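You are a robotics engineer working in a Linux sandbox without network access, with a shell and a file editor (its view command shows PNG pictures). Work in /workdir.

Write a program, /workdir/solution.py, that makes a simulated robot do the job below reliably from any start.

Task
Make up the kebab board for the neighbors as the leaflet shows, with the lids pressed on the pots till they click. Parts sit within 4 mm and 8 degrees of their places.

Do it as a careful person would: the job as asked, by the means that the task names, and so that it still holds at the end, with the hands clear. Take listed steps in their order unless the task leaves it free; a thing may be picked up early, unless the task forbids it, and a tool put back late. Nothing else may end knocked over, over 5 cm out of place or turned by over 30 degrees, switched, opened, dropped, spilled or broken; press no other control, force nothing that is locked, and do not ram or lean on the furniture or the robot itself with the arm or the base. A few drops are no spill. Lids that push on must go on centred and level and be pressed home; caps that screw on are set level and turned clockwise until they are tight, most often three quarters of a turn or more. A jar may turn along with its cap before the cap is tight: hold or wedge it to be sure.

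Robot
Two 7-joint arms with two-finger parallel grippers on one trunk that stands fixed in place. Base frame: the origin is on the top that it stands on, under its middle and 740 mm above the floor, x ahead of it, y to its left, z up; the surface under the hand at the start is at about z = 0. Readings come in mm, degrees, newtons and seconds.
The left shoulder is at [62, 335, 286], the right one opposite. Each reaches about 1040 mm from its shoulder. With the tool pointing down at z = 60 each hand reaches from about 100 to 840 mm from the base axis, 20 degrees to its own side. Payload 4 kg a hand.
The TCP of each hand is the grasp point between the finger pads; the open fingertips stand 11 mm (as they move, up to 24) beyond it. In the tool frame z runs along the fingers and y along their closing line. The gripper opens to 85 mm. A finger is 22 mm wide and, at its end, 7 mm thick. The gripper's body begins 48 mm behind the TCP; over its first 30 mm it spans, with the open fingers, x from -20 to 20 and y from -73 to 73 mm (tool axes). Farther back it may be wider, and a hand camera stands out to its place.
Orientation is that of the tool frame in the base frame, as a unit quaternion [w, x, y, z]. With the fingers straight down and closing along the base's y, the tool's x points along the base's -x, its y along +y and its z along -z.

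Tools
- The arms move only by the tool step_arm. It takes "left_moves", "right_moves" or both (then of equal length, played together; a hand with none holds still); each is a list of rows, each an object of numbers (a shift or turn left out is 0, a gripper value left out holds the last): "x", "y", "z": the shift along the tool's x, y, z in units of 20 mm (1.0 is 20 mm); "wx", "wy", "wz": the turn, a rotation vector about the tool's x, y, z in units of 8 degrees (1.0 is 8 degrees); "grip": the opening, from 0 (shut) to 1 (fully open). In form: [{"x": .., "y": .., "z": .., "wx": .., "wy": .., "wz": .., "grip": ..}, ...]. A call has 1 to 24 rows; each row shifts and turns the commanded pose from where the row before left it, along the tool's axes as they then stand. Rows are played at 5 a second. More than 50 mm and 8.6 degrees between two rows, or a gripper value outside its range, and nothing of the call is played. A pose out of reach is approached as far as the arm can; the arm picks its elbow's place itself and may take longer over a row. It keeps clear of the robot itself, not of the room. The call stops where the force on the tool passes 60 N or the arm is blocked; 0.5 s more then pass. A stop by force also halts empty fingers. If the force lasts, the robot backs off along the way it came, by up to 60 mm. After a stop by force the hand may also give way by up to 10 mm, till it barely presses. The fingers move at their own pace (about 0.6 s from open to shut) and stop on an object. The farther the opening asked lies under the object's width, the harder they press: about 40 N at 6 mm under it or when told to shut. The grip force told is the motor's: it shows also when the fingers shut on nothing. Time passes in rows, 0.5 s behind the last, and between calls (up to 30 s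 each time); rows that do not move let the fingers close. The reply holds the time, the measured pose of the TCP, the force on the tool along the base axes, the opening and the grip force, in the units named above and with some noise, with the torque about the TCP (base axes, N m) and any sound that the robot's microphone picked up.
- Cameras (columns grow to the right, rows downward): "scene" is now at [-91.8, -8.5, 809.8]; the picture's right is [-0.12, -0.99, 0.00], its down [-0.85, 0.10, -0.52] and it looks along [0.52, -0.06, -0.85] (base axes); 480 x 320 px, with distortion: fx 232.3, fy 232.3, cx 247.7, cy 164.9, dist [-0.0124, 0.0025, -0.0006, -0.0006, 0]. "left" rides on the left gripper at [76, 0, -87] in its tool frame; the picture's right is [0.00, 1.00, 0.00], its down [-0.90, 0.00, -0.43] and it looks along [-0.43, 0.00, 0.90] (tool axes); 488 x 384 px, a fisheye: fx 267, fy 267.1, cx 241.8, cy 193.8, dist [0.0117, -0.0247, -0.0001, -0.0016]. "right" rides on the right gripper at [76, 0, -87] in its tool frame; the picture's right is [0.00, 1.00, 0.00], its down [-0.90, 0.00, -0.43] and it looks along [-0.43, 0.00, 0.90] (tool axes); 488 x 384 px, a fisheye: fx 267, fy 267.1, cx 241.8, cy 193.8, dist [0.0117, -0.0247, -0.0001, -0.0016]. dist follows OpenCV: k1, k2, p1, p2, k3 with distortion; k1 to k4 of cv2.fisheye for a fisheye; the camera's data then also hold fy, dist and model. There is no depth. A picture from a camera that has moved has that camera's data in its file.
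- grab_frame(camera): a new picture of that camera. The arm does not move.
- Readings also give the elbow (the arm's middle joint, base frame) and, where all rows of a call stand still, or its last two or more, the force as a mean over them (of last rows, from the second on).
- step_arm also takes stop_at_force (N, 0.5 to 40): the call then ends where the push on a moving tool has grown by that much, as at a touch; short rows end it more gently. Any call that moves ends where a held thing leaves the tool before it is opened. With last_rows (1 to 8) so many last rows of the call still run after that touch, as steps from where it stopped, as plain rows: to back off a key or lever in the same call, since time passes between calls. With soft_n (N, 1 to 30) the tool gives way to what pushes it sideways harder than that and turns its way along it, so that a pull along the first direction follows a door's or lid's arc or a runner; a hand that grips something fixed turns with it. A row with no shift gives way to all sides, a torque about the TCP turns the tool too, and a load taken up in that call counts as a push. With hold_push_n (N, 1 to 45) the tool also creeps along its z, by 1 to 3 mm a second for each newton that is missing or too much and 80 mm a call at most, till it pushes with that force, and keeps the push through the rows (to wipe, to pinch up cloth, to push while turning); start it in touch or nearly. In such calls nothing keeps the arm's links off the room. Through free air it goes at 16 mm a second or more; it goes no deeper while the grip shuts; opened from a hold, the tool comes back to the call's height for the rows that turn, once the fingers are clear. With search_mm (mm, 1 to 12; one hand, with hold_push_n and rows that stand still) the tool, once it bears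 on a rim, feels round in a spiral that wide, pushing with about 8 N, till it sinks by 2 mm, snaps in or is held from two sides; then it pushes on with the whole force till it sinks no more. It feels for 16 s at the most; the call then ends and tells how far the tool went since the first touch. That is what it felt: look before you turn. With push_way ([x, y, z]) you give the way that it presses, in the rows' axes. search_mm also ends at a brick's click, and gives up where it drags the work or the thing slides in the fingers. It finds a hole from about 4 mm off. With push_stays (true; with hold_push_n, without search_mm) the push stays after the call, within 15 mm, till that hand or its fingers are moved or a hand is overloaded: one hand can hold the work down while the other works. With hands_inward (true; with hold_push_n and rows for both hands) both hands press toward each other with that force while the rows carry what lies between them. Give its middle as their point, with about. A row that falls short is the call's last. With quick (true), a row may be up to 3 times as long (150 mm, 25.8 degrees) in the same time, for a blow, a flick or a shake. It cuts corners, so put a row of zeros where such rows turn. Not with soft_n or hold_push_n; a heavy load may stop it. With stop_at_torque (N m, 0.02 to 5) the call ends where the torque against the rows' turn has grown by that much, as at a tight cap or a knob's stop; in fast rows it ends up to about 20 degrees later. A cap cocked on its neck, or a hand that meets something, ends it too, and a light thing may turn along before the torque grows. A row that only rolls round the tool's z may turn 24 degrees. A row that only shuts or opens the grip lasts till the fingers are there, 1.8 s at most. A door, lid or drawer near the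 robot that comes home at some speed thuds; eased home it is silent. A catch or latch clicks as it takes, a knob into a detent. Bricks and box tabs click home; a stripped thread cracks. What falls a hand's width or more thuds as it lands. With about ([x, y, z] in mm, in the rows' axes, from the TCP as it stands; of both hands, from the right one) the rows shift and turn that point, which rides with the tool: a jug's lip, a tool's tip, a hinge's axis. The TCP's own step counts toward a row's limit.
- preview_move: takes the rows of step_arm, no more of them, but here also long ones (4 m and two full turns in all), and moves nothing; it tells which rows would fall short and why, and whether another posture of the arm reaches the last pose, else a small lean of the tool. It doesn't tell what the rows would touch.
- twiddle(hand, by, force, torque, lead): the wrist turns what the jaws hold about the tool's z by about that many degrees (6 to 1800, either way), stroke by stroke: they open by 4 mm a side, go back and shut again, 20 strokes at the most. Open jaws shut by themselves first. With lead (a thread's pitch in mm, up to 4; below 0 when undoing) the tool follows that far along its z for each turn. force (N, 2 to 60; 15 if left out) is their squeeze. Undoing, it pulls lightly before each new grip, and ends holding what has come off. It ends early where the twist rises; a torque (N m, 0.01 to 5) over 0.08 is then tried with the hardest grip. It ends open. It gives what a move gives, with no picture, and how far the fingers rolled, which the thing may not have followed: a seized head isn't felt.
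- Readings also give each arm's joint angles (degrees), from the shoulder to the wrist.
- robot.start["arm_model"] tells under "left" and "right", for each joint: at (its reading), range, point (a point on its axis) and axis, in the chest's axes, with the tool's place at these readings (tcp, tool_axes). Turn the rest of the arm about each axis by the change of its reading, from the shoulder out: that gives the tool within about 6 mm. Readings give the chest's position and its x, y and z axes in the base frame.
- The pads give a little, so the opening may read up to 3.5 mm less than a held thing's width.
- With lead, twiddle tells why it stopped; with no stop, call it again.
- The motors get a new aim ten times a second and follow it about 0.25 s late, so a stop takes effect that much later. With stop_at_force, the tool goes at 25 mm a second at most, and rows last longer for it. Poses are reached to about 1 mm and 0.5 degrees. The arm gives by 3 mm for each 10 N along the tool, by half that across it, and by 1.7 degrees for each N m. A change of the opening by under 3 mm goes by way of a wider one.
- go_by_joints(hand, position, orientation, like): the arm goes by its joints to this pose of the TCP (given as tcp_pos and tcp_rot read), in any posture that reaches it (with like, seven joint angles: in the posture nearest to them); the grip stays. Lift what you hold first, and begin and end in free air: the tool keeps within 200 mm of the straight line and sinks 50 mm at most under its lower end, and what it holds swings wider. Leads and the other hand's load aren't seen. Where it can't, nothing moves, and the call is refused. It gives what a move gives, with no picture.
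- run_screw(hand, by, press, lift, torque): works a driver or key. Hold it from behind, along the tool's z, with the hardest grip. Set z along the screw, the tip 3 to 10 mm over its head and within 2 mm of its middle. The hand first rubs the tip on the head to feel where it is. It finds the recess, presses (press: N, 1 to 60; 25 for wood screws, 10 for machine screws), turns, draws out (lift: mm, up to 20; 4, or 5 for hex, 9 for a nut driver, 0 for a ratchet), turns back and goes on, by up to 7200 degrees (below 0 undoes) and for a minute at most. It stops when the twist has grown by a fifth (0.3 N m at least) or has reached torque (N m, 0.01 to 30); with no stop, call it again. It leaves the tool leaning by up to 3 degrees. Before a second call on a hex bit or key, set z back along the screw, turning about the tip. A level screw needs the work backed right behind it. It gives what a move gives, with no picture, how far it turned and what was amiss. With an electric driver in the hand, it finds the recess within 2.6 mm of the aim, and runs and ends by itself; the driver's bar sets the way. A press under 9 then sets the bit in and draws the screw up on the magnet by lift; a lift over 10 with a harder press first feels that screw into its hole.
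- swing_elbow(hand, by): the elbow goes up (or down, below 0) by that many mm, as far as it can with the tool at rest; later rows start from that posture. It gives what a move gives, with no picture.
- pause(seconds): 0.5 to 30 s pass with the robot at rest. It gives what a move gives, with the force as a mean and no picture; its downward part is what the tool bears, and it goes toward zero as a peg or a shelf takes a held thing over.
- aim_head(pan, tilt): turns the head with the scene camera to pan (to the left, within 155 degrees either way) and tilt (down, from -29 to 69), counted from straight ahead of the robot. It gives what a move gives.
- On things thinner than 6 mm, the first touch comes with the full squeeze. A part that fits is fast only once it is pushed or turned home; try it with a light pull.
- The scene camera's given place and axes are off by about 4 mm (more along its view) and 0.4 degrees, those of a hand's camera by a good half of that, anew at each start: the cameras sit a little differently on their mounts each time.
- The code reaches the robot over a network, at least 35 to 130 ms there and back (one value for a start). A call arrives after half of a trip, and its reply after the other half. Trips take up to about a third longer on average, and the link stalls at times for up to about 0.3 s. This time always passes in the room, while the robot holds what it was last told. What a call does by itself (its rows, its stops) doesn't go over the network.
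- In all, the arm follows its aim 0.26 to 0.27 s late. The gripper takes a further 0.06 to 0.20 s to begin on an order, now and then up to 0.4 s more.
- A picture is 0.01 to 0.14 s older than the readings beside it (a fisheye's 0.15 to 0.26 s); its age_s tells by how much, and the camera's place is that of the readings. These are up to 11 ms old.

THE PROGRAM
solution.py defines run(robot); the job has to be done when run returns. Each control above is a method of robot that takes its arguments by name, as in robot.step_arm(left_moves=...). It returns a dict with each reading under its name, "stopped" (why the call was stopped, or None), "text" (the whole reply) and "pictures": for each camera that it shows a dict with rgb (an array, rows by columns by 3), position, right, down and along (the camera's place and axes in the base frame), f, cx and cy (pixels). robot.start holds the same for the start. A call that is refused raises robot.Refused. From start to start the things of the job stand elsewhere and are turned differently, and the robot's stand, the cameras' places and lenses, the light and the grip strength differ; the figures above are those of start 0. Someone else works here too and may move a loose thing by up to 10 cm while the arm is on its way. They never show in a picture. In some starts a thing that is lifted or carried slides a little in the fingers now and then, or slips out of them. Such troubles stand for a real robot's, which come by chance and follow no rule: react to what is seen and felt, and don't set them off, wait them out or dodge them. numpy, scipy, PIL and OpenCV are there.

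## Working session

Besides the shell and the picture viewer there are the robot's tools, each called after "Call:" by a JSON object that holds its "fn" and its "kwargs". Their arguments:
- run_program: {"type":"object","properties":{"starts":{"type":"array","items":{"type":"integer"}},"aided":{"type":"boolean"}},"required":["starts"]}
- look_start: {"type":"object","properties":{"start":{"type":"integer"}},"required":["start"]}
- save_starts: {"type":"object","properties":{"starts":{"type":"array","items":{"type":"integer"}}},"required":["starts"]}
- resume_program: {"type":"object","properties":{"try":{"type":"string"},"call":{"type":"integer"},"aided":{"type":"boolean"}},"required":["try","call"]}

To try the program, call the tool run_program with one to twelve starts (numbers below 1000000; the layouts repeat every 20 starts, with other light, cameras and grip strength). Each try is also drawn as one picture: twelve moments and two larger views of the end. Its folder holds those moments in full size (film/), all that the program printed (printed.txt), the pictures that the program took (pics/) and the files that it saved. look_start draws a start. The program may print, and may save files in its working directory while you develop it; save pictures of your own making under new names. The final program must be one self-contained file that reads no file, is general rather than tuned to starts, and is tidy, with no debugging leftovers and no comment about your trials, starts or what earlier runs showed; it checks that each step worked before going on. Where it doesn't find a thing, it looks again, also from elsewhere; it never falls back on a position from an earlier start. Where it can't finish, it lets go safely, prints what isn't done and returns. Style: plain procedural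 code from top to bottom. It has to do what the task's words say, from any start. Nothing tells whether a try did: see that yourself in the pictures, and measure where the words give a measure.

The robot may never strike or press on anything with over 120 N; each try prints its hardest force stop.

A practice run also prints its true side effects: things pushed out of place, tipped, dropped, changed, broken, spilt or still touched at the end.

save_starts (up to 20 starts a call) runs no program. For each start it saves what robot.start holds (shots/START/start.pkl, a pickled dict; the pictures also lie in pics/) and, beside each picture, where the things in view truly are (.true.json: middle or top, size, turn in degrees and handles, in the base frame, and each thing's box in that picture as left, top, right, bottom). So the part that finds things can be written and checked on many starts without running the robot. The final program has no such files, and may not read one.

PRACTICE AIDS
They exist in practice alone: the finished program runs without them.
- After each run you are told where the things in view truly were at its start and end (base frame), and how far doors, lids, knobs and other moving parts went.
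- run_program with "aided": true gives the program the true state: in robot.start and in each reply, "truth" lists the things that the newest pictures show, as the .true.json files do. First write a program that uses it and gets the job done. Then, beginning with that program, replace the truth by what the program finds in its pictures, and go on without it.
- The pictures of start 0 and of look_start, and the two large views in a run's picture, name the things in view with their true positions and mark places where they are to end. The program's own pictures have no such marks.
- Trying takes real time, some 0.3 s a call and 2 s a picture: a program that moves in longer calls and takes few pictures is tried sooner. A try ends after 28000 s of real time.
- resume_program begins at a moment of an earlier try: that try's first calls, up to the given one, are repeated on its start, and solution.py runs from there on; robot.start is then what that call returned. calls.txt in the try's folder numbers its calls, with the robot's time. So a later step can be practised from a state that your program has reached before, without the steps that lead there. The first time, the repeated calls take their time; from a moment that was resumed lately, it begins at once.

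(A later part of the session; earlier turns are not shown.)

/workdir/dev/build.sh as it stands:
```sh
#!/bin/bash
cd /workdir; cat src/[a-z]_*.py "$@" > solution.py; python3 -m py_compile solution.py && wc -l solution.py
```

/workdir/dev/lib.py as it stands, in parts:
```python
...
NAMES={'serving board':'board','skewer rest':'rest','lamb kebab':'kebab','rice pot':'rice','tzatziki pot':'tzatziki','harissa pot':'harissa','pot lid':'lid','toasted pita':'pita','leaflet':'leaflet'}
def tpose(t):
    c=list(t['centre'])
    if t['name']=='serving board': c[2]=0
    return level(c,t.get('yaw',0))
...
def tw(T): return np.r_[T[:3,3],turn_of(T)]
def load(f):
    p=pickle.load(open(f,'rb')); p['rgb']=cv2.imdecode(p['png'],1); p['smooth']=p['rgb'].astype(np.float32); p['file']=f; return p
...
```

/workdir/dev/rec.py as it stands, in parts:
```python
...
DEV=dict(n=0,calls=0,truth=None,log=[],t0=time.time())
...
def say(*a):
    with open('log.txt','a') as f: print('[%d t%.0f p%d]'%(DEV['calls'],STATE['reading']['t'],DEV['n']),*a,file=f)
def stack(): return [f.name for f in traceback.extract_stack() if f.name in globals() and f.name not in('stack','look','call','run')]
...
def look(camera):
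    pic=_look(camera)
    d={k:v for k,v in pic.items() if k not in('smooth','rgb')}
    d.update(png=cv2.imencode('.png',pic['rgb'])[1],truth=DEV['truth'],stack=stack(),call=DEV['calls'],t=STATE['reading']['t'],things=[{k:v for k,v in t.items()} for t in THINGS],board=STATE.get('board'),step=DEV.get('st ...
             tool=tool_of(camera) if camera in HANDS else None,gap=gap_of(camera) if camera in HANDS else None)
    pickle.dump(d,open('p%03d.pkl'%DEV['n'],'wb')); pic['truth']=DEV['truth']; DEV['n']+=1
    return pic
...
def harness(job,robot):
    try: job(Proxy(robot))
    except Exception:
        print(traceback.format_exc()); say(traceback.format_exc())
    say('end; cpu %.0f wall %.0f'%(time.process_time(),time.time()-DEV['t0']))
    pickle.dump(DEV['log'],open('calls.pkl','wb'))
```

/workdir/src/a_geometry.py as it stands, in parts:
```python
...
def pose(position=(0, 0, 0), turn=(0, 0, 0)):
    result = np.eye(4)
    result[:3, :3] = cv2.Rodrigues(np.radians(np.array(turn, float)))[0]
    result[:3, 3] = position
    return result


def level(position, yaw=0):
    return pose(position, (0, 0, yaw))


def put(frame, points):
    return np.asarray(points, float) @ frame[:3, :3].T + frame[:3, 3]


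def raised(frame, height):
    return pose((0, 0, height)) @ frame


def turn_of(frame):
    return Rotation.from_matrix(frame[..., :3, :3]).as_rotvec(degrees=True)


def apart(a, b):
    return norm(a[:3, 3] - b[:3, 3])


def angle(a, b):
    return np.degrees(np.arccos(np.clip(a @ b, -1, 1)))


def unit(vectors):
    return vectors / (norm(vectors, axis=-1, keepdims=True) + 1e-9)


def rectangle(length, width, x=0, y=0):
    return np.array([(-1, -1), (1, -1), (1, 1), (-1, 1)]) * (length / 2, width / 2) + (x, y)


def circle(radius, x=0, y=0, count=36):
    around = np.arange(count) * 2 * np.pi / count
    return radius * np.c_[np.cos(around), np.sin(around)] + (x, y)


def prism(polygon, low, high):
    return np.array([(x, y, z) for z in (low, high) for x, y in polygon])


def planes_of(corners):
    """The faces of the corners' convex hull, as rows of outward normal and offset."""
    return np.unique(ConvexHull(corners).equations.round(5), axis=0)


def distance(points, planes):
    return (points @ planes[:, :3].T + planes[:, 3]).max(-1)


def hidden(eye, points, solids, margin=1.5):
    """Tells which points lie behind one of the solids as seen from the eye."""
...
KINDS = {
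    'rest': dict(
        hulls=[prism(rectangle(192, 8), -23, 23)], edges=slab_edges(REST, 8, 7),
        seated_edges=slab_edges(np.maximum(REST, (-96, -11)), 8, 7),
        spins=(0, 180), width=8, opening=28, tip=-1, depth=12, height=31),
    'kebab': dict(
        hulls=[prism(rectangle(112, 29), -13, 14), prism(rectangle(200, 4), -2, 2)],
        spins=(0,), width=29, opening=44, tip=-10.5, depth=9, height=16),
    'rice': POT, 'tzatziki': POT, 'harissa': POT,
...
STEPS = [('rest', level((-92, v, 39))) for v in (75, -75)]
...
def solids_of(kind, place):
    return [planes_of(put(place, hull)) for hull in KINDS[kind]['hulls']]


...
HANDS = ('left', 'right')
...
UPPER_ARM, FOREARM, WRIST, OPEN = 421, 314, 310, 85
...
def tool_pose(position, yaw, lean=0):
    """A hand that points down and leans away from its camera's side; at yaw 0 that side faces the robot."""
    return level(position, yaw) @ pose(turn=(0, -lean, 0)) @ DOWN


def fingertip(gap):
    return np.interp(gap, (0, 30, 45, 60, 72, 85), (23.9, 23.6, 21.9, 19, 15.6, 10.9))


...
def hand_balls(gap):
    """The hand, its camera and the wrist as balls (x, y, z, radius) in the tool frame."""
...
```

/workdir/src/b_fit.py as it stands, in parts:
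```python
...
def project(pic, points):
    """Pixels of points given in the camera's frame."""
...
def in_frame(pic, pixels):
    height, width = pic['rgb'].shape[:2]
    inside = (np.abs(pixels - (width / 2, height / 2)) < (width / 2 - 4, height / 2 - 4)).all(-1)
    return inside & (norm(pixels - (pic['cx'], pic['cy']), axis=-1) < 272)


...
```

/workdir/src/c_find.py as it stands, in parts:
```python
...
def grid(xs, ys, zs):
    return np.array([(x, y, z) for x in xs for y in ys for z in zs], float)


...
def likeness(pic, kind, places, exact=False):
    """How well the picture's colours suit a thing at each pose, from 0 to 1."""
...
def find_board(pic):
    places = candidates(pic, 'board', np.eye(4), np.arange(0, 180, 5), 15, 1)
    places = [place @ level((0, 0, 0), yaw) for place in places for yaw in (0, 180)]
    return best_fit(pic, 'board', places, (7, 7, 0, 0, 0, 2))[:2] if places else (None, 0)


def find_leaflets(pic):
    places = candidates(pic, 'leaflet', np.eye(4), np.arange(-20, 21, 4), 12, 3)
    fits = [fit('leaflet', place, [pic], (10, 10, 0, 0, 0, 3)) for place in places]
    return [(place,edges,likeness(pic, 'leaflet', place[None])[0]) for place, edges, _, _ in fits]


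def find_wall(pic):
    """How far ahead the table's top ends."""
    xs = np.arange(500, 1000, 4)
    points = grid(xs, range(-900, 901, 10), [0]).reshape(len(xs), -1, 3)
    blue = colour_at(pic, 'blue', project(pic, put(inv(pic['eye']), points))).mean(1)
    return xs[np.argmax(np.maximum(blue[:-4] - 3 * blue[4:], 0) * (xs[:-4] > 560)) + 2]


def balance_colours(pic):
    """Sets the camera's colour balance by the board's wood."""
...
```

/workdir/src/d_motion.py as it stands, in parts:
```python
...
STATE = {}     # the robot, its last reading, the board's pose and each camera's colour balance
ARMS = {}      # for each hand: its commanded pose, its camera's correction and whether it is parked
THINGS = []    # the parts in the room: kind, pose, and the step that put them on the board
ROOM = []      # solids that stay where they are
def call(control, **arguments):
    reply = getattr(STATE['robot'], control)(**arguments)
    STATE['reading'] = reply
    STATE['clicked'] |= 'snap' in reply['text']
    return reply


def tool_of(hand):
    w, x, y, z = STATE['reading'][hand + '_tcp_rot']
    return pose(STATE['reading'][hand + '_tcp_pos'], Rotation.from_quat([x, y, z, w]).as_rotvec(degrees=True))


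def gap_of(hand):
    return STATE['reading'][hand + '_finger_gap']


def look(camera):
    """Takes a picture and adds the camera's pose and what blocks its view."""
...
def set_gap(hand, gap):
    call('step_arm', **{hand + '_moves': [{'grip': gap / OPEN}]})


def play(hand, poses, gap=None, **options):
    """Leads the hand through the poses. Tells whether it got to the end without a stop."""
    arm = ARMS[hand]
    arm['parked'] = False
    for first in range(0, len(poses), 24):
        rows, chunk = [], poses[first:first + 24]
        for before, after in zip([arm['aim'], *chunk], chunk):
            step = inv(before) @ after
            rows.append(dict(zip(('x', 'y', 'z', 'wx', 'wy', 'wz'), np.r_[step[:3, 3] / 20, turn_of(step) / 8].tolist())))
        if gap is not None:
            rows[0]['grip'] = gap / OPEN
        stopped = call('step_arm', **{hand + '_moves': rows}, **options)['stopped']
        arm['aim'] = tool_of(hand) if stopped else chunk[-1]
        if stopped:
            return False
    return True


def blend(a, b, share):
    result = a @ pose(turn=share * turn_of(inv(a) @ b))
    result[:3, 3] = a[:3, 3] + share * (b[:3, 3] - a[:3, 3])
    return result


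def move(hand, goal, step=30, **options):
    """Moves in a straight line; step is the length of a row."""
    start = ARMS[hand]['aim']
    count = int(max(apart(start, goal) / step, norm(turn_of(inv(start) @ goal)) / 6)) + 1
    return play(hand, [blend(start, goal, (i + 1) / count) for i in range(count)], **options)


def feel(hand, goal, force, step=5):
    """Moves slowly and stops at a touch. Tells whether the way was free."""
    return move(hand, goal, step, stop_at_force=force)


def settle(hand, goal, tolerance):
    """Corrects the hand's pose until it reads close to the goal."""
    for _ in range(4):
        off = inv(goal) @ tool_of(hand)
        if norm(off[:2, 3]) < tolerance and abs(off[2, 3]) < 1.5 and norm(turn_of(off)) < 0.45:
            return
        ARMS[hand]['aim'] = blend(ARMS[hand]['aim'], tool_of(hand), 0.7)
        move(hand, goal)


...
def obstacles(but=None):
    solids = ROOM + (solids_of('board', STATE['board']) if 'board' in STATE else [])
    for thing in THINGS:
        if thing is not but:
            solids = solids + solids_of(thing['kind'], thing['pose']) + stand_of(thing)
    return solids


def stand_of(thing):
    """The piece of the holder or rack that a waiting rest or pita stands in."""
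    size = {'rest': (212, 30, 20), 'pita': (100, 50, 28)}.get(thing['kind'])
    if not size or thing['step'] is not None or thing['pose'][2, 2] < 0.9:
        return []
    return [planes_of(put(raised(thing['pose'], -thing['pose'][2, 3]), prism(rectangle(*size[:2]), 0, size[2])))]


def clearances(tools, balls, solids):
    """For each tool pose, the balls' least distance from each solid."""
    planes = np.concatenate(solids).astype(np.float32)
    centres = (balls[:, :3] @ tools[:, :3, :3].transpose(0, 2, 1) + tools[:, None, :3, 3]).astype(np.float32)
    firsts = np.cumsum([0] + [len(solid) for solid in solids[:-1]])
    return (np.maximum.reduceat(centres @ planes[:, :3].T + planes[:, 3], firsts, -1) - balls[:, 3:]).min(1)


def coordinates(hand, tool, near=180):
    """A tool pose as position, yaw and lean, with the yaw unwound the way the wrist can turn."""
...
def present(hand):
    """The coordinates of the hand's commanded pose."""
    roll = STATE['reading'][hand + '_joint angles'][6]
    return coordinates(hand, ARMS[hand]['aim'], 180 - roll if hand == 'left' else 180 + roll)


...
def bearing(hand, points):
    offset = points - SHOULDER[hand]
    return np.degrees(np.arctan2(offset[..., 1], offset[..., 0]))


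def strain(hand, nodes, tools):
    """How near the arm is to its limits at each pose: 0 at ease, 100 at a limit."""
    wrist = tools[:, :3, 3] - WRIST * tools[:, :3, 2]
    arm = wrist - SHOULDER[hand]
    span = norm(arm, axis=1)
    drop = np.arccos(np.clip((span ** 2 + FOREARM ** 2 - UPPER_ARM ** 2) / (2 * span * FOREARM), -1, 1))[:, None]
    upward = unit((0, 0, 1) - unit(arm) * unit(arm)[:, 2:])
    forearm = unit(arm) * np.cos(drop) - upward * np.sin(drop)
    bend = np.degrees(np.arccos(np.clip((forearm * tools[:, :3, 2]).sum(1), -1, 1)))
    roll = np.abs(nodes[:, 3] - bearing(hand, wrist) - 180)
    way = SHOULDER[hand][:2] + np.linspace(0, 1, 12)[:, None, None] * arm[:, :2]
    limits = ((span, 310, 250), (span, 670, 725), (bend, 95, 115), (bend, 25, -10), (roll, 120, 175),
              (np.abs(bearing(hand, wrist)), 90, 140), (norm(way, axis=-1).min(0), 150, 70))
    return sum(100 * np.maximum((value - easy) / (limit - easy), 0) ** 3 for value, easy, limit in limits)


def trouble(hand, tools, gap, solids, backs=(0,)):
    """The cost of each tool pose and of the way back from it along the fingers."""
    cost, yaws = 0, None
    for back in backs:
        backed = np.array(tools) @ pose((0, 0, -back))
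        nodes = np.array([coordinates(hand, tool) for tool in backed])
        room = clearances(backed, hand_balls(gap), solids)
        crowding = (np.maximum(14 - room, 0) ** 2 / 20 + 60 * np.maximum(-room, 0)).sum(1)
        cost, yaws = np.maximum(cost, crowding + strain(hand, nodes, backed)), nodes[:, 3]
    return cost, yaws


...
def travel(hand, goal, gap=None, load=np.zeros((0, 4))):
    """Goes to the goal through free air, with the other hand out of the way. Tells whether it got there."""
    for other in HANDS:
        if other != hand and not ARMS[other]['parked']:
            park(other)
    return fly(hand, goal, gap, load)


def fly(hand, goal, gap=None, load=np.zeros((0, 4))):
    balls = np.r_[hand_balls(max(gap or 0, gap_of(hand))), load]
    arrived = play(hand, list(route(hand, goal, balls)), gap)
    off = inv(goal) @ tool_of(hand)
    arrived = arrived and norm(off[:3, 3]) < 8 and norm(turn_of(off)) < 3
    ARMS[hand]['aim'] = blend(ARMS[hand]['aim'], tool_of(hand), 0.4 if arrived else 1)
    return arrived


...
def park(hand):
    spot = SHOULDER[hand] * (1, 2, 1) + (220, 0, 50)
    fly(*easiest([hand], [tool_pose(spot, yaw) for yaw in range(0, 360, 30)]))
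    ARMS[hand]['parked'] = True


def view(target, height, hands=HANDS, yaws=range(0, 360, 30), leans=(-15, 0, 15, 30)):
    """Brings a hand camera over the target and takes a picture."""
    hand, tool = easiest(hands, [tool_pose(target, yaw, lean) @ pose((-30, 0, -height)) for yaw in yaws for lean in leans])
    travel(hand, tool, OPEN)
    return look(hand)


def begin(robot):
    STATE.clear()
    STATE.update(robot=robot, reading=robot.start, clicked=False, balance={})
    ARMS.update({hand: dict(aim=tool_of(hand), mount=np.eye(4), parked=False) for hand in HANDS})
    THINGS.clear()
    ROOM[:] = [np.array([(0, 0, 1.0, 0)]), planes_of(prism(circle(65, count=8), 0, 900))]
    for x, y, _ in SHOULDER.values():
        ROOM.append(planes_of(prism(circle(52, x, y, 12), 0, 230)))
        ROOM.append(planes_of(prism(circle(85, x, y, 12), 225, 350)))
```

```bash
cd /workdir && python3 - <<'E'
import re
p='src/d_motion.py'; s=open(p).read()
s=s.replace("""        stopped = call('step_arm', **{hand + '_moves': rows}, **options)['stopped']
        arm['aim'] = tool_of(hand) if stopped else chunk[-1]
        if stopped:
            return False
    return True
""","""        stopped = call('step_arm', **{hand + '_moves': rows}, **options)['stopped']
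        if stopped and "row's line" in stopped:
            way = unit(chunk[-1][:3, 3] - arm['aim'][:3, 3])
            arm['aim'] = pose(way * (way @ (tool_of(hand) - arm['aim'])[:3, 3])) @ arm['aim']
        else:
            arm['aim'] = tool_of(hand) if stopped else chunk[-1]
        if stopped:
            return False
    return True
""")
s=s.replace('''def feel(hand, goal, force, step=5):
    """Moves slowly and stops at a touch. Tells whether the way was free."""
    return move(hand, goal, step, stop_at_force=force)
''','''def shift(hand, way, step=30, **options):
    return move(hand, pose(way) @ ARMS[hand]['aim'], step, **options)


def feel(hand, way, force, step=5):
    """Shifts the hand slowly and stops at a touch. Tells whether the way was free."""
    return shift(hand, way, step, stop_at_force=force)
''')
s=s.replace('''    for _ in range(4):
        off = inv(goal) @ tool_of(hand)
        if norm(off[:2, 3]) < tolerance and abs(off[2, 3]) < 1.5 and norm(turn_of(off)) < 0.45:
            return
        ARMS[hand]['aim'] = blend(ARMS[hand]['aim'], tool_of(hand), 0.7)
        move(hand, goal)
''','''    for share in (1, 0.8, 0.7, 0.6, 0.5):
        off = inv(tool_of(hand)) @ goal
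        if norm(off[:2, 3]) < tolerance and abs(off[2, 3]) < 1.5 and norm(turn_of(off)) < 0.45:
            return
        move(hand, ARMS[hand]['aim'] @ blend(np.eye(4), off, share))
''')
s=s.replace('''    ARMS[hand]['aim'] = blend(ARMS[hand]['aim'], tool_of(hand), 0.4 if arrived else 1)
    return arrived
''','''    ARMS[hand]['aim'] = pose(tool_of(hand)[:3, 3] - goal[:3, 3]) @ goal if arrived else tool_of(hand)
    return arrived
''')
s=s.replace('''    ROOM[:] = [np.array([(0, 0, 1.0, 0)]), planes_of(prism(circle(65, count=8), 0, 900))]
''','''    ROOM[:] = [np.array([(0, 0, 1.0, 0)]), planes_of(prism(circle(50, count=12), 0, 60)),
               planes_of(prism(rectangle(146, 52), 58, 118)), planes_of(prism(circle(30, count=8), 0, 900))]
''')
s=s.replace("balance={})","balance={}, wall=800)")
open(p,'w').write(s)

p='src/c_find.py'; s=open(p).read()
s=s.replace("""    return [(place,edges,likeness(pic, 'leaflet', place[None])[0]) for place, edges, _, _ in fits]
""","""    least = min(0.66, max((result[1] for result in fits), default=0))
    return [place for place, edges, _, _ in fits if edges >= least]
""")
open(p,'w').write(s)
E
cat > src/e_job.py <<'E'


# ---------------------------------------------------------------- keeping track of the room

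HOVER = 110


def waiting(kind):
    return [thing for thing in THINGS if thing['kind'] == kind and thing['step'] is None]


def placed(step):
    return next((thing for thing in THINGS if thing['step'] == step), None)


def forget(thing):
    THINGS[:] = [other for other in THINGS if other is not thing]


def covers(but=None):
    """What can hide a thing from a camera."""
    return [solid for thing in THINGS if thing is not but for solid in solids_of(thing['kind'], thing['pose'])]


def in_view(pic, thing):
    corners = put(thing['pose'], KINDS[thing['kind']]['hulls'][0])
    eye = pic['eye'][:3, 3]
    return (in_frame(pic, project(pic, put(inv(pic['eye']), corners))).all()
            and norm(thing['pose'][:2, 3] - eye[:2]) < 0.8 * eye[2]
            and hidden(eye, corners, pic['blockers'] + covers(thing)).mean() < 0.3)


def scan(pic):
    """Brings the list of waiting things up to date with a picture."""
    kinds = {kind for step, (kind, _) in enumerate(STEPS) if not placed(step)}
    found = recognise(pic, kinds)
    for thing in list(THINGS):
        again = any(distance(other['pose'][:3, 3], solids_of(thing['kind'], thing['pose'])[0]) < 12 for other in found)
        if thing['step'] is None and (again or pic['camera'] in HANDS and in_view(pic, thing)):
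            forget(thing)
    THINGS.extend(found)


def set_board(place):
    for thing in THINGS:
        if thing['step'] is not None:
            thing['pose'] = place @ inv(STATE['board']) @ thing['pose']
    STATE['board'] = place


def overview():
    """Takes a picture of the whole table, corrected by the board in it."""
    for hand in HANDS:
        if not ARMS[hand]['parked']:
            park(hand)
    pic = look('scene')
    pic['eye'] = pic['eye'] @ STATE['scene_mount']
    pic['blockers'] = STATE['leaflets']
    return pic


def survey():
    """Finds the board, the wall and the leaflets, and calibrates the cameras on the board."""
    for hand in HANDS:
        park(hand)
    for tilt in (60, 66, 52):
        call('aim_head', pan=0, tilt=tilt)
        pic = look('scene')
        board, edges = find_board(pic)
        if edges > 0.6:
            break
    else:
        raise RuntimeError('the board was not found')
    STATE['board'] = board
    balance_colours(pic)
    leaflets = [solid for place in find_leaflets(pic) for solid in solids_of('leaflet', place)]
    ROOM.extend(leaflets)
    for hand in HANDS:
        calibrate(hand)
    STATE['scene_mount'] = fit('board', STATE['board'], [pic], (0,) * 6, mount_sigma=(4, 4, 6, 0.5, 0.5, 0.4))[3]
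    del ROOM[len(ROOM) - len(leaflets):]
    pic['eye'] = pic['eye'] @ STATE['scene_mount']
    STATE['leaflets'] = [solid for place in find_leaflets(pic) for solid in solids_of('leaflet', place)]
    wall = STATE['wall'] = find_wall(pic)
    ROOM.extend([*STATE['leaflets'], np.array([(-1.0, 0, 0, wall)]),
                 planes_of(prism(rectangle(110, 3000, wall), 200, 240))])
    scan(overview())


def calibrate(hand):
    """Looks at the board from four sides to find its pose and how the camera sits on its mount."""
    middle, pics = put(STATE['board'], (0, 0, 28)), []
    for turn, height in ((60, 200), (150, 150), (215, 190), (300, 130))[::1 if hand == 'left' else -1]:
        pics.append(view(middle, height, [hand], [bearing(hand, middle) + turn], [0]))
    board = fit('board', STATE['board'], pics[:1], (8, 8, 0, 0, 0, 2))[0]
    board, edges, _, mount = fit('board', board, pics, (3, 3, 0, 0, 0, 1), mount_sigma=(2, 2, 2, 0.4, 0.4, 0.4))
    if edges < 0.6:
        raise RuntimeError('the board does not look as expected')
    STATE['board'], ARMS[hand]['mount'] = board, mount
    balance_colours(pics[1])


def search(kind, near):
    """Looks for a thing: where it was last, then over the whole table."""
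    spots = [] if near is None else [near]
    sides = (1, -1) if kind in ('rest', 'kebab') else (-1, 1)
    spots += [None] + [np.array([x, side * y + STATE['board'][1, 3], 0]) for side in sides for x, y in SURVEY]
    for spot in spots:
        if waiting(kind):
            return
        scan(overview() if spot is None else view(spot * (1, 1, 0) + (0, 0, 20), 220))
    if not waiting(kind):
        raise RuntimeError('no %s was found' % kind)


SURVEY = ((300, 400), (180, 480), (150, 250), (520, 400), (330, 580), (540, 600), (150, 50))


# ---------------------------------------------------------------- picking up

def grips_of(kind):
    """The tool poses, in a thing's frame, that can hold it, each with what its slant costs."""
    spec = KINDS[kind]
    slants = [(lean, 0) for lean in (0, 10, -10, 20, -20, 30, -30, 40, -40)]
    slants += [(0, roll) for roll in (8, -8, 16, -16) if kind == 'kebab']
    for lean, roll in slants:
        slope, rise = np.sin(np.radians(lean)), 27 * abs(np.sin(np.radians(roll)))
        grip = pose(turn=(roll, 0, 0)) @ tool_pose((16 * slope, 0, spec['tip'] + 11 * abs(slope) + rise), 0, lean)
        yield grip @ pose((0, 0, -fingertip(spec['width']))), (lean ** 2 + 6 * roll ** 2) / 20


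def seat_of(step):
    kind, place = STEPS[step]
    if kind == 'lid':
        return raised(placed(step - 3)['pose'], 19)
    return STATE['board'] @ place


def plan(thing, step):
    """The cheapest way to hold a thing both where it is and at its seat: cost, hand and grip."""
    kind, options = thing['kind'], []
    spec, solids = KINDS[kind], obstacles(thing)
    spins = np.array([level((0, 0, 0), spin) for spin in sorted({0, 180, *spec['spins']})])
    for hand in HANDS:
        for grip, slant in grips_of(kind):
            if options and slant >= min(option[0] for option in options):
                continue
            there, yaws = trouble(hand, thing['pose'] @ spins @ grip, spec['opening'], solids, (0, 40, HOVER))
            seated = trouble(hand, seat_of(step) @ spins @ grip, spec['opening'], solids, (0, 40, HOVER))[0]
            cost = there + (seated if kind == 'kebab' else seated.min()) + slant
            cost += np.abs(yaws - present(hand)[3]) / 30 + 10 * ARMS[hand]['parked']
            options.append((cost.min(), hand, spins[cost.argmin()] @ grip))
    return min(options, key=lambda option: option[0])


def holds(hand, kind):
    return -5 < gap_of(hand) - KINDS[kind]['width'] < 3


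def withdraw(hand, by=HOVER):
    move(hand, ARMS[hand]['aim'] @ pose((0, 0, -by)))


def pick(step):
    """Tries to pick up a thing for this step. Gives the hand and the thing, or None."""
    kind = STEPS[step][0]
    spec = KINDS[kind]
    search(kind, STATE.get('last_seen'))
    _, hand, grip, thing = min(((*plan(thing, step), thing) for thing in waiting(kind)),
                               key=lambda option: option[0] - 50 * option[3]['score'])
    expected = thing['pose']
    STATE['last_seen'] = expected[:3, 3]
    travel(hand, expected @ grip @ pose((0, 0, -HOVER)), OPEN)
    forget(thing)
    scan(look(hand))
    thing = min(waiting(kind), key=lambda other: apart(other['pose'], expected), default=None)
    if not thing or apart(thing['pose'], expected) > 25:
        return None
    thing['pose'] = nearest_spin(kind, thing['pose'], expected)
    if norm(turn_of(inv(expected) @ thing['pose'])) > 12:
        return None

    move(hand, thing['pose'] @ grip @ pose((0, 0, -40)), gap=spec['opening'])
    place, edges, _, _ = fit(kind, thing['pose'], [look(hand)], (3, 3, 0.7, 0, 0, 2), seated=True)
    if edges < 0.45 or apart(place, thing['pose']) > 8:
        withdraw(hand, HOVER - 40)
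        return None
    thing['pose'] = nearest_spin(kind, place, thing['pose'])
    goal = thing['pose'] @ grip
    settle(hand, goal @ pose((0, 0, -40)), 1)
    feel(hand, goal[:3, 3] - tool_of(hand)[:3, 3], 6)
    if apart(goal, tool_of(hand)) < 4:
        set_gap(hand, 0)
    if not holds(hand, kind):
        set_gap(hand, spec['opening'])
        withdraw(hand)
        return None

    ROOM.extend(stand_of(thing))
    forget(thing)
    thing['in_hand'] = inv(tool_of(hand)) @ thing['pose']
    thing['in_hand'][1, 3] = 0
    shift(hand, (0, 0, 30), 8)
    withdraw(hand, 70)
    return hand, thing


def nearest_spin(kind, place, like):
    """Of the poses in which a thing looks the same, the one that is turned most like another."""
    spins = KINDS[kind]['spins']
    if len(spins) > 2:
        across = inv(place)[:3, :3] @ like[:3, 0]
        spins = [np.degrees(np.arctan2(across[1], across[0]))]
    return max((place @ level((0, 0, 0), spin) for spin in spins), key=lambda option: option[:3, 0] @ like[:3, 0])


# ---------------------------------------------------------------- setting down

def load_of(thing):
    """A held thing as balls in the tool frame."""
    corners = np.concatenate(KINDS[thing['kind']]['hulls'])
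    low, high = corners.min(0), corners.max(0)
    points = grid(np.linspace(low[0], high[0], 7), (low[1], high[1]), (low[2], high[2]))
    return np.c_[put(thing['in_hand'], points), np.full(len(points), 5)]


def measure(hand, thing, step):
    """Looks at how the thing sits in the fingers and where its seat is. Tells whether both were seen."""
    kind, tool, pic = thing['kind'], tool_of(hand), look(hand)
    tool = tool_of(hand)
    place, edges, _, _ = fit(kind, tool @ thing['in_hand'], [pic], (4, 0.3, 4, 0.5, 6, 0.5), pivot=tool)
    thing['in_hand'] = inv(tool) @ place
    held = solids_of(kind, place)
    board, board_edges, _, _ = fit('board', STATE['board'], [pic], (2, 2, 0, 0, 0, 0.5), blockers=covers() + held)
    if board_edges > 0.5:
        set_board(board)
    if kind == 'lid':
        pot = placed(step - 3)
        place, pot_edges, _, _ = fit(pot['kind'], pot['pose'], [pic], (1, 1, 0, 0, 0, 0), blockers=held)
        if pot_edges > 0.45:
            pot['pose'] = place
    return edges > 0.4 and board_edges > 0.5


def deliver(hand, thing, step):
    """Tries to set a held thing into its seat. Tells whether it went in; if not, it may still be held."""
    kind = thing['kind']
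    spec = KINDS[kind]
    seats = np.array([seat_of(step) @ level((0, 0, 0), spin) for spin in spec['spins']])
    cost, yaws = trouble(hand, seats @ inv(thing['in_hand']), spec['opening'], obstacles(), (0, 40, HOVER))
    seat = seats[np.argmin(cost + np.abs(yaws - present(hand)[3]) / 30)]
    travel(hand, raised(seat @ inv(thing['in_hand']), 80), load=load_of(thing))
    low = spec['depth'] + 9
    for height in (low, low):
        if not holds(hand, kind) or not measure(hand, thing, step):
            return False
        seat = nearest_spin(kind, seat_of(step), seat)
        goal = seat @ inv(thing['in_hand'])
        settle(hand, raised(goal, height), 0.5)
    if not holds(hand, kind):
        return False
    feel(hand, (0, 0, goal[2, 3] - tool_of(hand)[2, 3] - 5), 4, 3)
    if not holds(hand, kind):
        return False
    if kind == 'lid':
        STATE['clicked'] or press(hand, 18)
    if tool_of(hand)[2, 3] - goal[2, 3] > 3:
        shift(hand, (0, 0, 30))
        return False
    set_gap(hand, spec['opening'])
    withdraw(hand)
    THINGS.append(dict(thing, pose=seat, step=step))
    return True


def press(hand, force):
    call('step_arm', **{hand + '_moves': [{}] * 8}, hold_push_n=force)
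    ARMS[hand]['aim'] = tool_of(hand)


def verify(hand, step):
    """Checks that the thing just set down sits in its place; if not, it counts as waiting again."""
    thing = placed(step)
    set_gap(hand, OPEN)
    place, edges, _, _ = fit(thing['kind'], thing['pose'], [look(hand)], (2, 2, 1, 2, 2, 2), seated=True, blockers=covers(thing))
    thing['pose'] = level(place[:3, 3] * (1, 1, 0) + (0, 0, thing['pose'][2, 3]), turn_of(place)[2])
    return True


def do_step(step):
    STATE['last_seen'] = None
    for _ in range(10):
        picked = pick(step)
        if not picked:
            continue
        hand, thing = picked
        STATE['clicked'] = False
        for _ in range(4):
            if not holds(hand, thing['kind']):
                STATE['last_seen'] = tool_of(hand)[:3, 3]
                break
            if deliver(hand, thing, step):
                if verify(hand, step):
                    return
                break
        else:
            raise RuntimeError('the %s would not go in' % thing['kind'])
    raise RuntimeError('the %s could not be set in its place' % STEPS[step][0])


def job(robot):
    begin(robot)
    survey()
    for step in range(len(STEPS)):
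        do_step(step)
    overview()
E
cat > dev/aided.py <<'E'
# ---- truth-based recognition and logging
def truths(pic,kind=None): return [t for t in (pic['truth'] or []) if t['name'] in NAMES and (kind is None or NAMES[t['name']]==kind)]
def recognise(pic,kinds):
    out=[]
    for t in truths(pic):
        k=NAMES[t['name']]; P=tpose(t)
        if k not in kinds or any(x['step'] is not None and x['kind']==k and apart(x['pose'],P)<12 for x in THINGS): continue
        if t['tilt']>8 or abs(P[2,3]-KINDS[k]['height'])>5: say('ODD',t)
        if t['tilt']>25: raise RuntimeError('tilted')
        out.append(dict(kind=k,pose=P,step=None,score=1))
    return out
E
cat > dev/log.py <<'E'
_fit=fit
def fit(kind,place,pics,sigma,*a,**k):
    r=_fit(kind,place,pics,sigma,*a,**k); st=stack()
    if st and st[-1]=='fit': st=st[:-1]
    if st and st[-1] in('pick','measure','verify','calibrate'):
        ts=[t for t in (pics[-1].get('truth') or []) if NAMES.get(t['name'])==kind]; x=''
        if ts:
            t=min(ts,key=lambda t:apart(tpose(t),r[0])); T=tpose(t); dy=(np.degrees(np.arctan2(r[0][1,0],r[0][0,0]))-t['yaw']+90)%180-90
            x='err %s yaw %.1f tilt %.0f/%d'%(r[0][:3,3]-T[:3,3],dy if len(KINDS[kind].get('spins',[0]))<3 else 0,angle(r[0][:3,2],np.array([0,0,1.])),t['tilt'])
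        say('  fit',st[-1],kind,'q %.2f v %.2f'%r[1:3],'moved',tw(inv(place)@r[0]),x)
    return r
def wrap(name,before=None,after=None):
    f=globals()[name]
    def g(*a,**k):
        if before: before(*a,**k)
        r=f(*a,**k)
        if after: after(r,*a,**k)
        return r
    globals()[name]=g
wrap('do_step',lambda s:(DEV.update(step=s,held=None),say('STEP',s,STEPS[s][0])))
wrap('pick',lambda s:DEV.update(held=None),lambda r,s:(DEV.update(held=r and r[1]),say(' pick ->',r and (r[0],'gap',gap_of(r[0]),coordinates(r[0],tool_of(r[0]))))))
wrap('deliver',None,lambda r,h,t,s:(say(' deliver ->',r,'gap',gap_of(h),coordinates(h,tool_of(h))),r and DEV.update(held=None)))
wrap('plan',None,lambda r,t,s:say('  plan',t['kind'],t['pose'][:3,3],'cost %.0f'%r[0],r[1],'lean %.0f'%angle(r[2][:3,2],np.array([0,0,-1.]))))
wrap('feel',None,lambda r,h,w,*a,**k:say('  feel free' if r else '  feel touch',np.array(w,float),'at',tool_of(h)[:3,3],'F',STATE['reading'][h+'_ft_force']))
wrap('press',None,lambda r,h,*a:say('  press',tool_of(h)[:3,3],'F',STATE['reading'][h+'_ft_force']))
wrap('search',lambda k,n:waiting(k) or say('  search',k,n))
def run(robot): harness(job,robot)
E
sed -i "s/held=DEV.get('held')/held=DEV.get('held') and dict(DEV['held'])/" dev/rec.py
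cat > dev/p1.py <<'E'
exec(open('/workdir/dev/lib.py').read())
L=pickle.load(open('out/layouts.pkl','rb'))
class R: start={'left_tcp_pos':[400,300,300],'right_tcp_pos':[400,-300,300],'left_tcp_rot':[0,0,1,0],'right_tcp_rot':[0,0,1,0],'left_joint angles':[0]*6+[130],'right_joint angles':[0]*6+[130]}
for s,l in L.items():
    begin(R); STATE['board']=l['board']; wall=l['wall']
    ROOM.extend([x for P in l['leaflets'] for x in solids_of('leaflet',P)]+[np.array([(-1.0,0,0,wall)]),planes_of(prism(rectangle(110,3000,wall),200,240))])
    THINGS.extend(dict(kind=k,pose=P,step=None) for k,P in l['things']); o=[]; t0=time.time()
    for i,(k,_) in enumerate(STEPS):
        c,h,g,t=min(((*plan(t,i),t) for t in waiting(k)),key=lambda o:o[0])
        o.append('%s%s%.0f%s'%(k[:2],h[0].upper(),c,'/%.0f'%angle(g[:3,2],np.array([0,0,-1.])) if g[2,2]>-.999 else '')+(str(t['pose'][:2,3].astype(int)) if c>100 else ''))
        ROOM.extend(stand_of(t)); t['pose']=seat_of(i); t['step']=i
    print(s,*o,'%.1fs'%(time.time()-t0))
E
OMP_NUM_THREADS=1 python3 dev/p1.py
```

```text
0 reL8 reL5 keR12 keL42/8 keL42/8 keL72/8 riR10/10 tzL2 haR10/10 liR7 liL14/10 liR16/10 piR3 piR3 piR8/10 10.6s
1 reL8 reL5 keL3 keR33/8 keR125/8[276 288] keL564/16[644 157] riR40/20 tzR11/10 haR5 liR34/20 liR11/10 liR21/10 piR3 piR25/20 piR80/30 12.1s
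2 reL8 reL60/30 keL10 keL168/16[240 440] keL356/8[621 511] keL397[199 519] riR5/10 tzL0 haR2 liR4 liL6 liL27/20 piL3 piR3 piR3 6.7s
3 reL14/10 reL16/10 keL21/10 keL80/8 keR193/10[260 327] keL191/20[265 380] riL8/10 tzL6 haR81/30 liL4 liR17/10 liL25/20 piR3 piR3 piR4 10.7s
4 reL8 reL9 keL2 keR33/8 keR37/8 keR30/8 riR26/20 tzR9/10 haR26/20 liR26/20 liR10/10 liR11/10 piR3 piR10/10 piR59/30 10.8s
5 reL8 reL9/10 keR11 keL39/8 keL56/8 keL183/10[285 356] riL48/20 tzL8/10 haL0 liR5 liR11 liL14/10 piR3 piR3 piR8/10 9.1s
6 reL8 reL4 keL15/10 keR43/8 keL46/8 keL51/8 riR3 tzR3 haL27/20 liR6 liR10 liL26/20 piR3 piR3 piR3 10.8s
7 reL7 reL4 keL10 keR36/8 keR30/8 keL90/8 riR48/20 tzR6 haL22/20 liR16/10 liR9 liR59/30 piR3 piR17/10 piR77/30 11.0s
8 reL9 reL25/10 keL30/10 keL43/8 keL52/8 keL70/8 riL0 tzR3 haL0 liR4 liL5 liL15/10 piR3 piR3 piR3 5.8s
9 reL7 reL62/20 keR2 keL41/8 keL40/8 keL60/8 riR6 tzR3 haR3 liL14/10 liR14/10 liL24/20 piR3 piR3 piR5 8.9s
10 reL8 reL9/10 keL14 keL41/8 keL44/8 keL83/8 riR2 tzL14/10 haL12/10 liL2 liL3 liR13/10 piR3 piR3 piR3 7.1s
11 reL11 reL9/10 keL11 keR99/8 keR64/8 keR42/8 riR3 tzR13/10 haR15/10 liR5 liR7 liR13/10 piR3 piR3 piR3 12.4s
12 reL7 reL8/10 keL14 keL41/8 keL42/8 keL61/8 riR4 tzR8/10 haL11/10 liL3 liL3 liL9/10 piR3 piR3 piR10 7.4s
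13 reL8 reL11 keL13 keL121/16[273 366] keR202[250 263] keR173[261 314] riR6 tzL19/10 haR8 liL5 liR7 liL9/10 piR3 piR4 piL23/20 10.2s
14 reL7 reL9/10 keL27/10 keL174/16[247 431] keR205[255 326] keL192/20[251 378] riR4 tzR52/30 haL0 liL9/10 liL15/10 liL23/20 piR3 piR3 piR8/10 10.4s
15 reL7 reL4 keR9/10 keR39/8 keR36/8 keR30/8 riR35/20 tzR9/10 haR4 liR31/20 liR12/10 liR57/30 piR3 piR23/10 piR71/30 17.1s
16 reL8 reL4 keR26 keR38/8 keR30/8 keL192/20[251 348] riR13/10 tzR5 haL29/20 liR11/10 liR12/10 liR38/20 piR3 piR3 piR45/20 12.7s
17 reL8 reL5 keR12 keL37/8 keL51/8 keL90/8 riL51/30 tzR13/10 haL4 liR5 liL7 liR10/10 piR3 piR3 piR14/10 11.2s
18 reL8 reL5 keR12 keR38/8 keR30/8 keL107/8[303 425] riR27/20 tzL9/10 haR2 liR10/10 liL15/10 liR20/10 piR3 piR23/20 piR52/30 10.7s
19 reL8 reL21/10 keL12 keL45/8 keL75/8 keL151/8[335 353] riL0 tzR31/20 haL10/10 liR4 liR7 liL30/20 piR3 piR3 piR3 6.3s
```

```bash
cd /workdir && python3 - <<'E'
p='src/d_motion.py'; s=open(p).read()
s=s.replace("""        room = clearances(backed, hand_balls(gap), solids)
        crowding = (np.maximum(14 - room, 0) ** 2 / 20 + 60 * np.maximum(-room, 0)).sum(1)
""","""        fingers, body = (clearances(backed, balls[chosen], solids) for chosen in (balls[:, 3] < 10, balls[:, 3] > 10))
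        crowding = (np.maximum(5 - fingers, 0) ** 2 / 3 + np.maximum(15 - body, 0) ** 2 / 3
                    + 40 * np.maximum(-np.minimum(fingers, body), 0)).sum(1)
""")
s=s.replace("    cost, yaws = 0, None\n","    cost, yaws, balls = 0, None, hand_balls(gap)\n")
s=s.replace("(span, 310, 250), (span, 670, 725)","(span, 295, 250), (span, 680, 730)")
open(p,'w').write(s)
p='src/e_job.py'; s=open(p).read()
s=s.replace("10 * ARMS[hand]['parked']","25 * ARMS[hand]['parked']").replace("(lean ** 2 + 6 * roll ** 2) / 20","(lean ** 2 + 8 * roll ** 2) / 12")
open(p,'w').write(s)
p='src/a_geometry.py'; s=open(p).read()
s=s.replace("opening=44","opening=42")
open(p,'w').write(s)
p='dev/p1.py'; s=open(p).read()
s=s.replace("ROOM.extend(stand_of(t));","[ARMS[x].update(parked=x!=h) for x in HANDS]; ROOM.extend(stand_of(t));").replace("c>100","c>70")
open(p,'w').write(s)
E
OMP_NUM_THREADS=1 python3 dev/p1.py
```

```text
0 reL3 reL3 keL15 keL53/8 keL77/8[304 344] keL88/10[290 293] riL18/10 tzL0 haR37/10 liR11/10 liR17/10 liL42/10 piR28 piR3 piR7 8.6s
1 reL3 reL3 keL1 keL58/8 keL98/10[276 288] keL481/16[644 157] riR67/20 tzR14/10 haR5 liR38/20 liR12/10 liR35/10 piR3 piR24/10 piR97/30[ 450 -676] 10.2s
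2 reL3 reL81/30[441 550] keL7 keL114/20[240 440] keL232/8[621 511] keL272/8[199 519] riL13/10 tzL0 haL1 liL0 liL3 liL38/20 piL3 piL11/10 piR28 5.9s
3 reL10 reL19/10 keL18/10 keL79/8[271 432] keL113/10[265 380] keL113/20[260 327] riL11/10 tzL6 haR123/30[  99 -436] liR10/10 liR30/10 liR40/20 piR3 piR3 piR3 7.9s
4 reL3 reL45 keL1 keL58/8 keR74/8[303 211] keR48/8 riR38/20 tzR12/10 haR23/10 liR37/20 liR7 liR4 piR3 piR8 piR81/30[ 447 -733] 11.5s
5 reL3 reL11/10 keL7 keL54/8 keL94/10[285 356] keL90/10[285 303] riL83/30[ 156 -436] tzL11/10 haL0 liL20/10 liR27 liR8 piR3 piR3 piR5 9.0s
6 reL3 reL3 keL11 keL55/8 keL61/8 keL63/8 riL11/10 tzR28 haL65/20 liR29 liR10 liR39/20 piR3 piR3 piR3 8.6s
7 reL3 reL3 keL8 keL57/8 keL56/8 keL89/10[302 386] riR75/20[  78 -493] tzR3 haR42/20 liR13/10 liR6 liR89/30[ 683 -493] piR3 piR13/10 piR95/30[ 478 -604] 11.5s
8 reL3 reL19/10 keL14 keL54/8 keL60/8 keL90/10[276 398] riL0 tzR28 haR6 liR2 liR7 liL41/10 piL11/10 piR28 piR3 7.2s
9 reL3 reL128/20[609 338] keL8 keL53/8 keL54/8 keR72/8[273 291] riR5 tzR3 haR3 liL40/10 liL18/10 liR66/10 piR3 piR3 piR3 11.2s
10 reL3 reL11/10 keL8 keL53/8 keL54/8 keL81/8[303 363] riR27 tzL41/10 haL15/10 liL0 liL0 liL36/20 piL5 piR28 piR3 10.3s
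11 reL4 reL11/10 keL5 keL79[317 124] keL89[429 334] keR79/8[286 206] riR3 tzR15/10 haR14/10 liR3 liR4 liR18/10 piR3 piR3 piR3 19.0s
12 reL2 reL7 keL12 keL53/8 keL54/8 keL67/8 riL9/10 tzL36/20 haL15/10 liL0 liL1 liL11/10 piR28 piR3 piR10 11.8s
13 reL4 reL18/10 keL9 keL104/10[273 366] keR106[250 263] keR77[261 314] riR5 tzR39/20 haR8 liR4 liR10 liL28 piR28 piR3 piR22/10 14.0s
14 reL3 reL11/10 keL19/10 keL114/10[247 431] keR116[255 326] keL139/20[251 378] riR29 tzR83/30[ 625 -380] haR4 liR14/10 liL44/10 liL33/10 piL12/10 piR28 piR9 13.4s
15 reL3 reL3 keL5 keR72/8[307 295] keR48/8 keR47/8 riR40/20 tzR12/10 haR4 liR36/20 liR12/10 liR82/30[ 127 -459] piR3 piR17/10 piR89/30[ 475 -729] 12.7s
16 reL2 reL2 keL21/10 keL104/10[261 242] keR109[256 295] keL139/20[251 348] riR40/10 tzR5 haL67/20 liL36/20 liR28 liR43/20 piR3 piR3 piR47/20 15.3s
17 reL3 reL3 keL9 keL56/8 keL92/10[295 263] keL88/10[306 315] riL83/30[ 150 -442] tzR40/10 haL28 liL1 liL26/10 liR28 piR3 piR3 piR13 9.1s
18 reL3 reL3 keL15/10 keL93/10[276 198] keL94/10[275 251] keL98/10[274 304] riL46/20 tzL12/10 haR27 liR11/10 liR17/10 liL43/10 piR28 piR22/10 piR78/30[ 391 -596] 12.8s
19 reL4 reL43/20 keL9 keL54/8 keL80/8[335 459] keL88/10[335 353] riL0 tzL60/20 haL12 liL12/10 liR27 liL66/20 piL9 piR28 piR3 10.1s
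```

```bash
cd /workdir && python3 - <<'E'
p='src/a_geometry.py'; s=open(p).read()
s=s.replace("hulls=[prism(rectangle(112, 29), -13, 14), prism(rectangle(200, 4), -2, 2)],","hulls=[prism(circle(14.5, count=8), -56, 56)[:, ::-1], prism(rectangle(200, 4), -2, 2)],")
open(p,'w').write(s)
p='src/d_motion.py'; s=open(p).read()
s=s.replace("np.maximum(5 - fingers, 0) ** 2 / 3","np.maximum(4 - fingers, 0) ** 2 / 4").replace("+ 40 * np.maximum(-np.minimum(fingers, body), 0)).sum(1)","+ 30 * np.maximum(-np.minimum(fingers + 1, body), 0)).sum(1)")
open(p,'w').write(s)
E
OMP_NUM_THREADS=1 python3 dev/p1.py | cut -c1-110; dev/build.sh dev/rec.py dev/aided.py dev/log.py
```

```text
0 reL3 reL3 keL8 keL14/10 keL14/10 keL14/10 riL18/10 tzL0 haR37/10 liR11/10 liR17/10 liL42/10 piR28 piR3 piR7 
1 reL3 reL3 keL1 keL10 keL24/10 keL201/16[644 157] riR65/20 tzR14/10 haR5 liR38/20 liR12/10 liR35/10 piR3 piR2
2 reL3 reL81/30[441 550] keL7 keL40/20 keL56/8 keL95/8[199 519] riL13/10 tzL0 haL1 liL0 liL3 liL38/20 piL3 piL
3 reL10 reL19/10 keL14/10 keL15/10 keL35/10 keL39/20 riL11/10 tzL6 haR123/30[  99 -436] liR10/10 liR30/10 liR4
4 reL3 reL45 keL1 keL8 keL9 keL14/10 riR63/20 tzR12/10 haR23/10 liR37/20 liR7 liR4 piR3 piR8 piR81/30[ 447 -73
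5 reL3 reL11/10 keL6 keL14/10 keL15/10 keL15/10 riL83/30[ 156 -436] tzL11/10 haL0 liL20/10 liR27 liR8 piR3 piR
6 reL3 reL3 keL11 keL14/10 keL14/10 keL14/10 riL11/10 tzR28 haL65/20 liR29 liR10 liR39/20 piR3 piR3 piR3 12.5s
7 reL3 reL3 keL7 keL8 keL8 keL15/10 riR75/20[  78 -493] tzR3 haR42/20 liR13/10 liR6 liR89/30[ 683 -493] piR3 p
8 reL3 reL19/10 keL7 keL12 keL14/10 keL16/10 riL0 tzR28 haR6 liR2 liR7 liL41/10 piL11/10 piR28 piR3 9.0s
9 reL3 reL128/20[609 338] keL6 keL10 keL14/10 keR25 riR5 tzR3 haR3 liL40/10 liL18/10 liR66/10 piR3 piR3 piR3 1
10 reL3 reL11/10 keL8 keL9 keL14/10 keL14/10 riR27 tzL41/10 haL15/10 liL0 liL0 liL36/20 piL5 piR28 piR3 8.8s
11 reL4 reL11/10 keL1 keL5 keR39/10 keR56/20 riR3 tzR15/10 haR14/10 liR3 liR4 liR18/10 piR3 piR3 piR3 9.3s
12 reL2 reL7 keL9 keL12 keL14/10 keL14/10 riL9/10 tzL36/20 haL15/10 liL0 liL1 liL11/10 piR28 piR3 piR10 4.8s
13 reL4 reL18/10 keL8 keR26 keR3 keR46/8 riR5 tzR39/20 haR8 liR4 liR10 liL28 piR28 piR3 piR22/10 6.9s
14 reL3 reL11/10 keL19/10 keL36/10 keL40/20 keL40/20 riR29 tzR83/30[ 625 -380] haR4 liR14/10 liL44/10 liL33/10
15 reL3 reL3 keL1 keL4 keL14/10 keL15/10 riR64/20 tzR12/10 haR4 liR36/20 liR12/10 liR82/30[ 127 -459] piR3 piR
16 reL2 reL2 keL15/10 keL26/10 keR31 keR50/8 riR15/10 tzR5 haL67/20 liL36/20 liR28 liR43/20 piR3 piR3 piR47/20
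17 reL3 reL3 keL9 keL14/10 keL14/10 keL14/10 riL83/30[ 150 -442] tzR40/10 haL28 liL1 liL26/10 liR28 piR3 piR3 
18 reL3 reL3 keL14/10 keL15/10 keL16/10 keL23/10 riL46/20 tzL12/10 haR27 liR11/10 liR17/10 liL43/10 piR28 piR2
19 reL4 reL43/20 keL7 keL8 keL14/10 keL29/10 riL0 tzL60/20 haL12 liL12/10 liR27 liL66/20 piL9 piR28 piR3 9.0s
1152 solution.py
```

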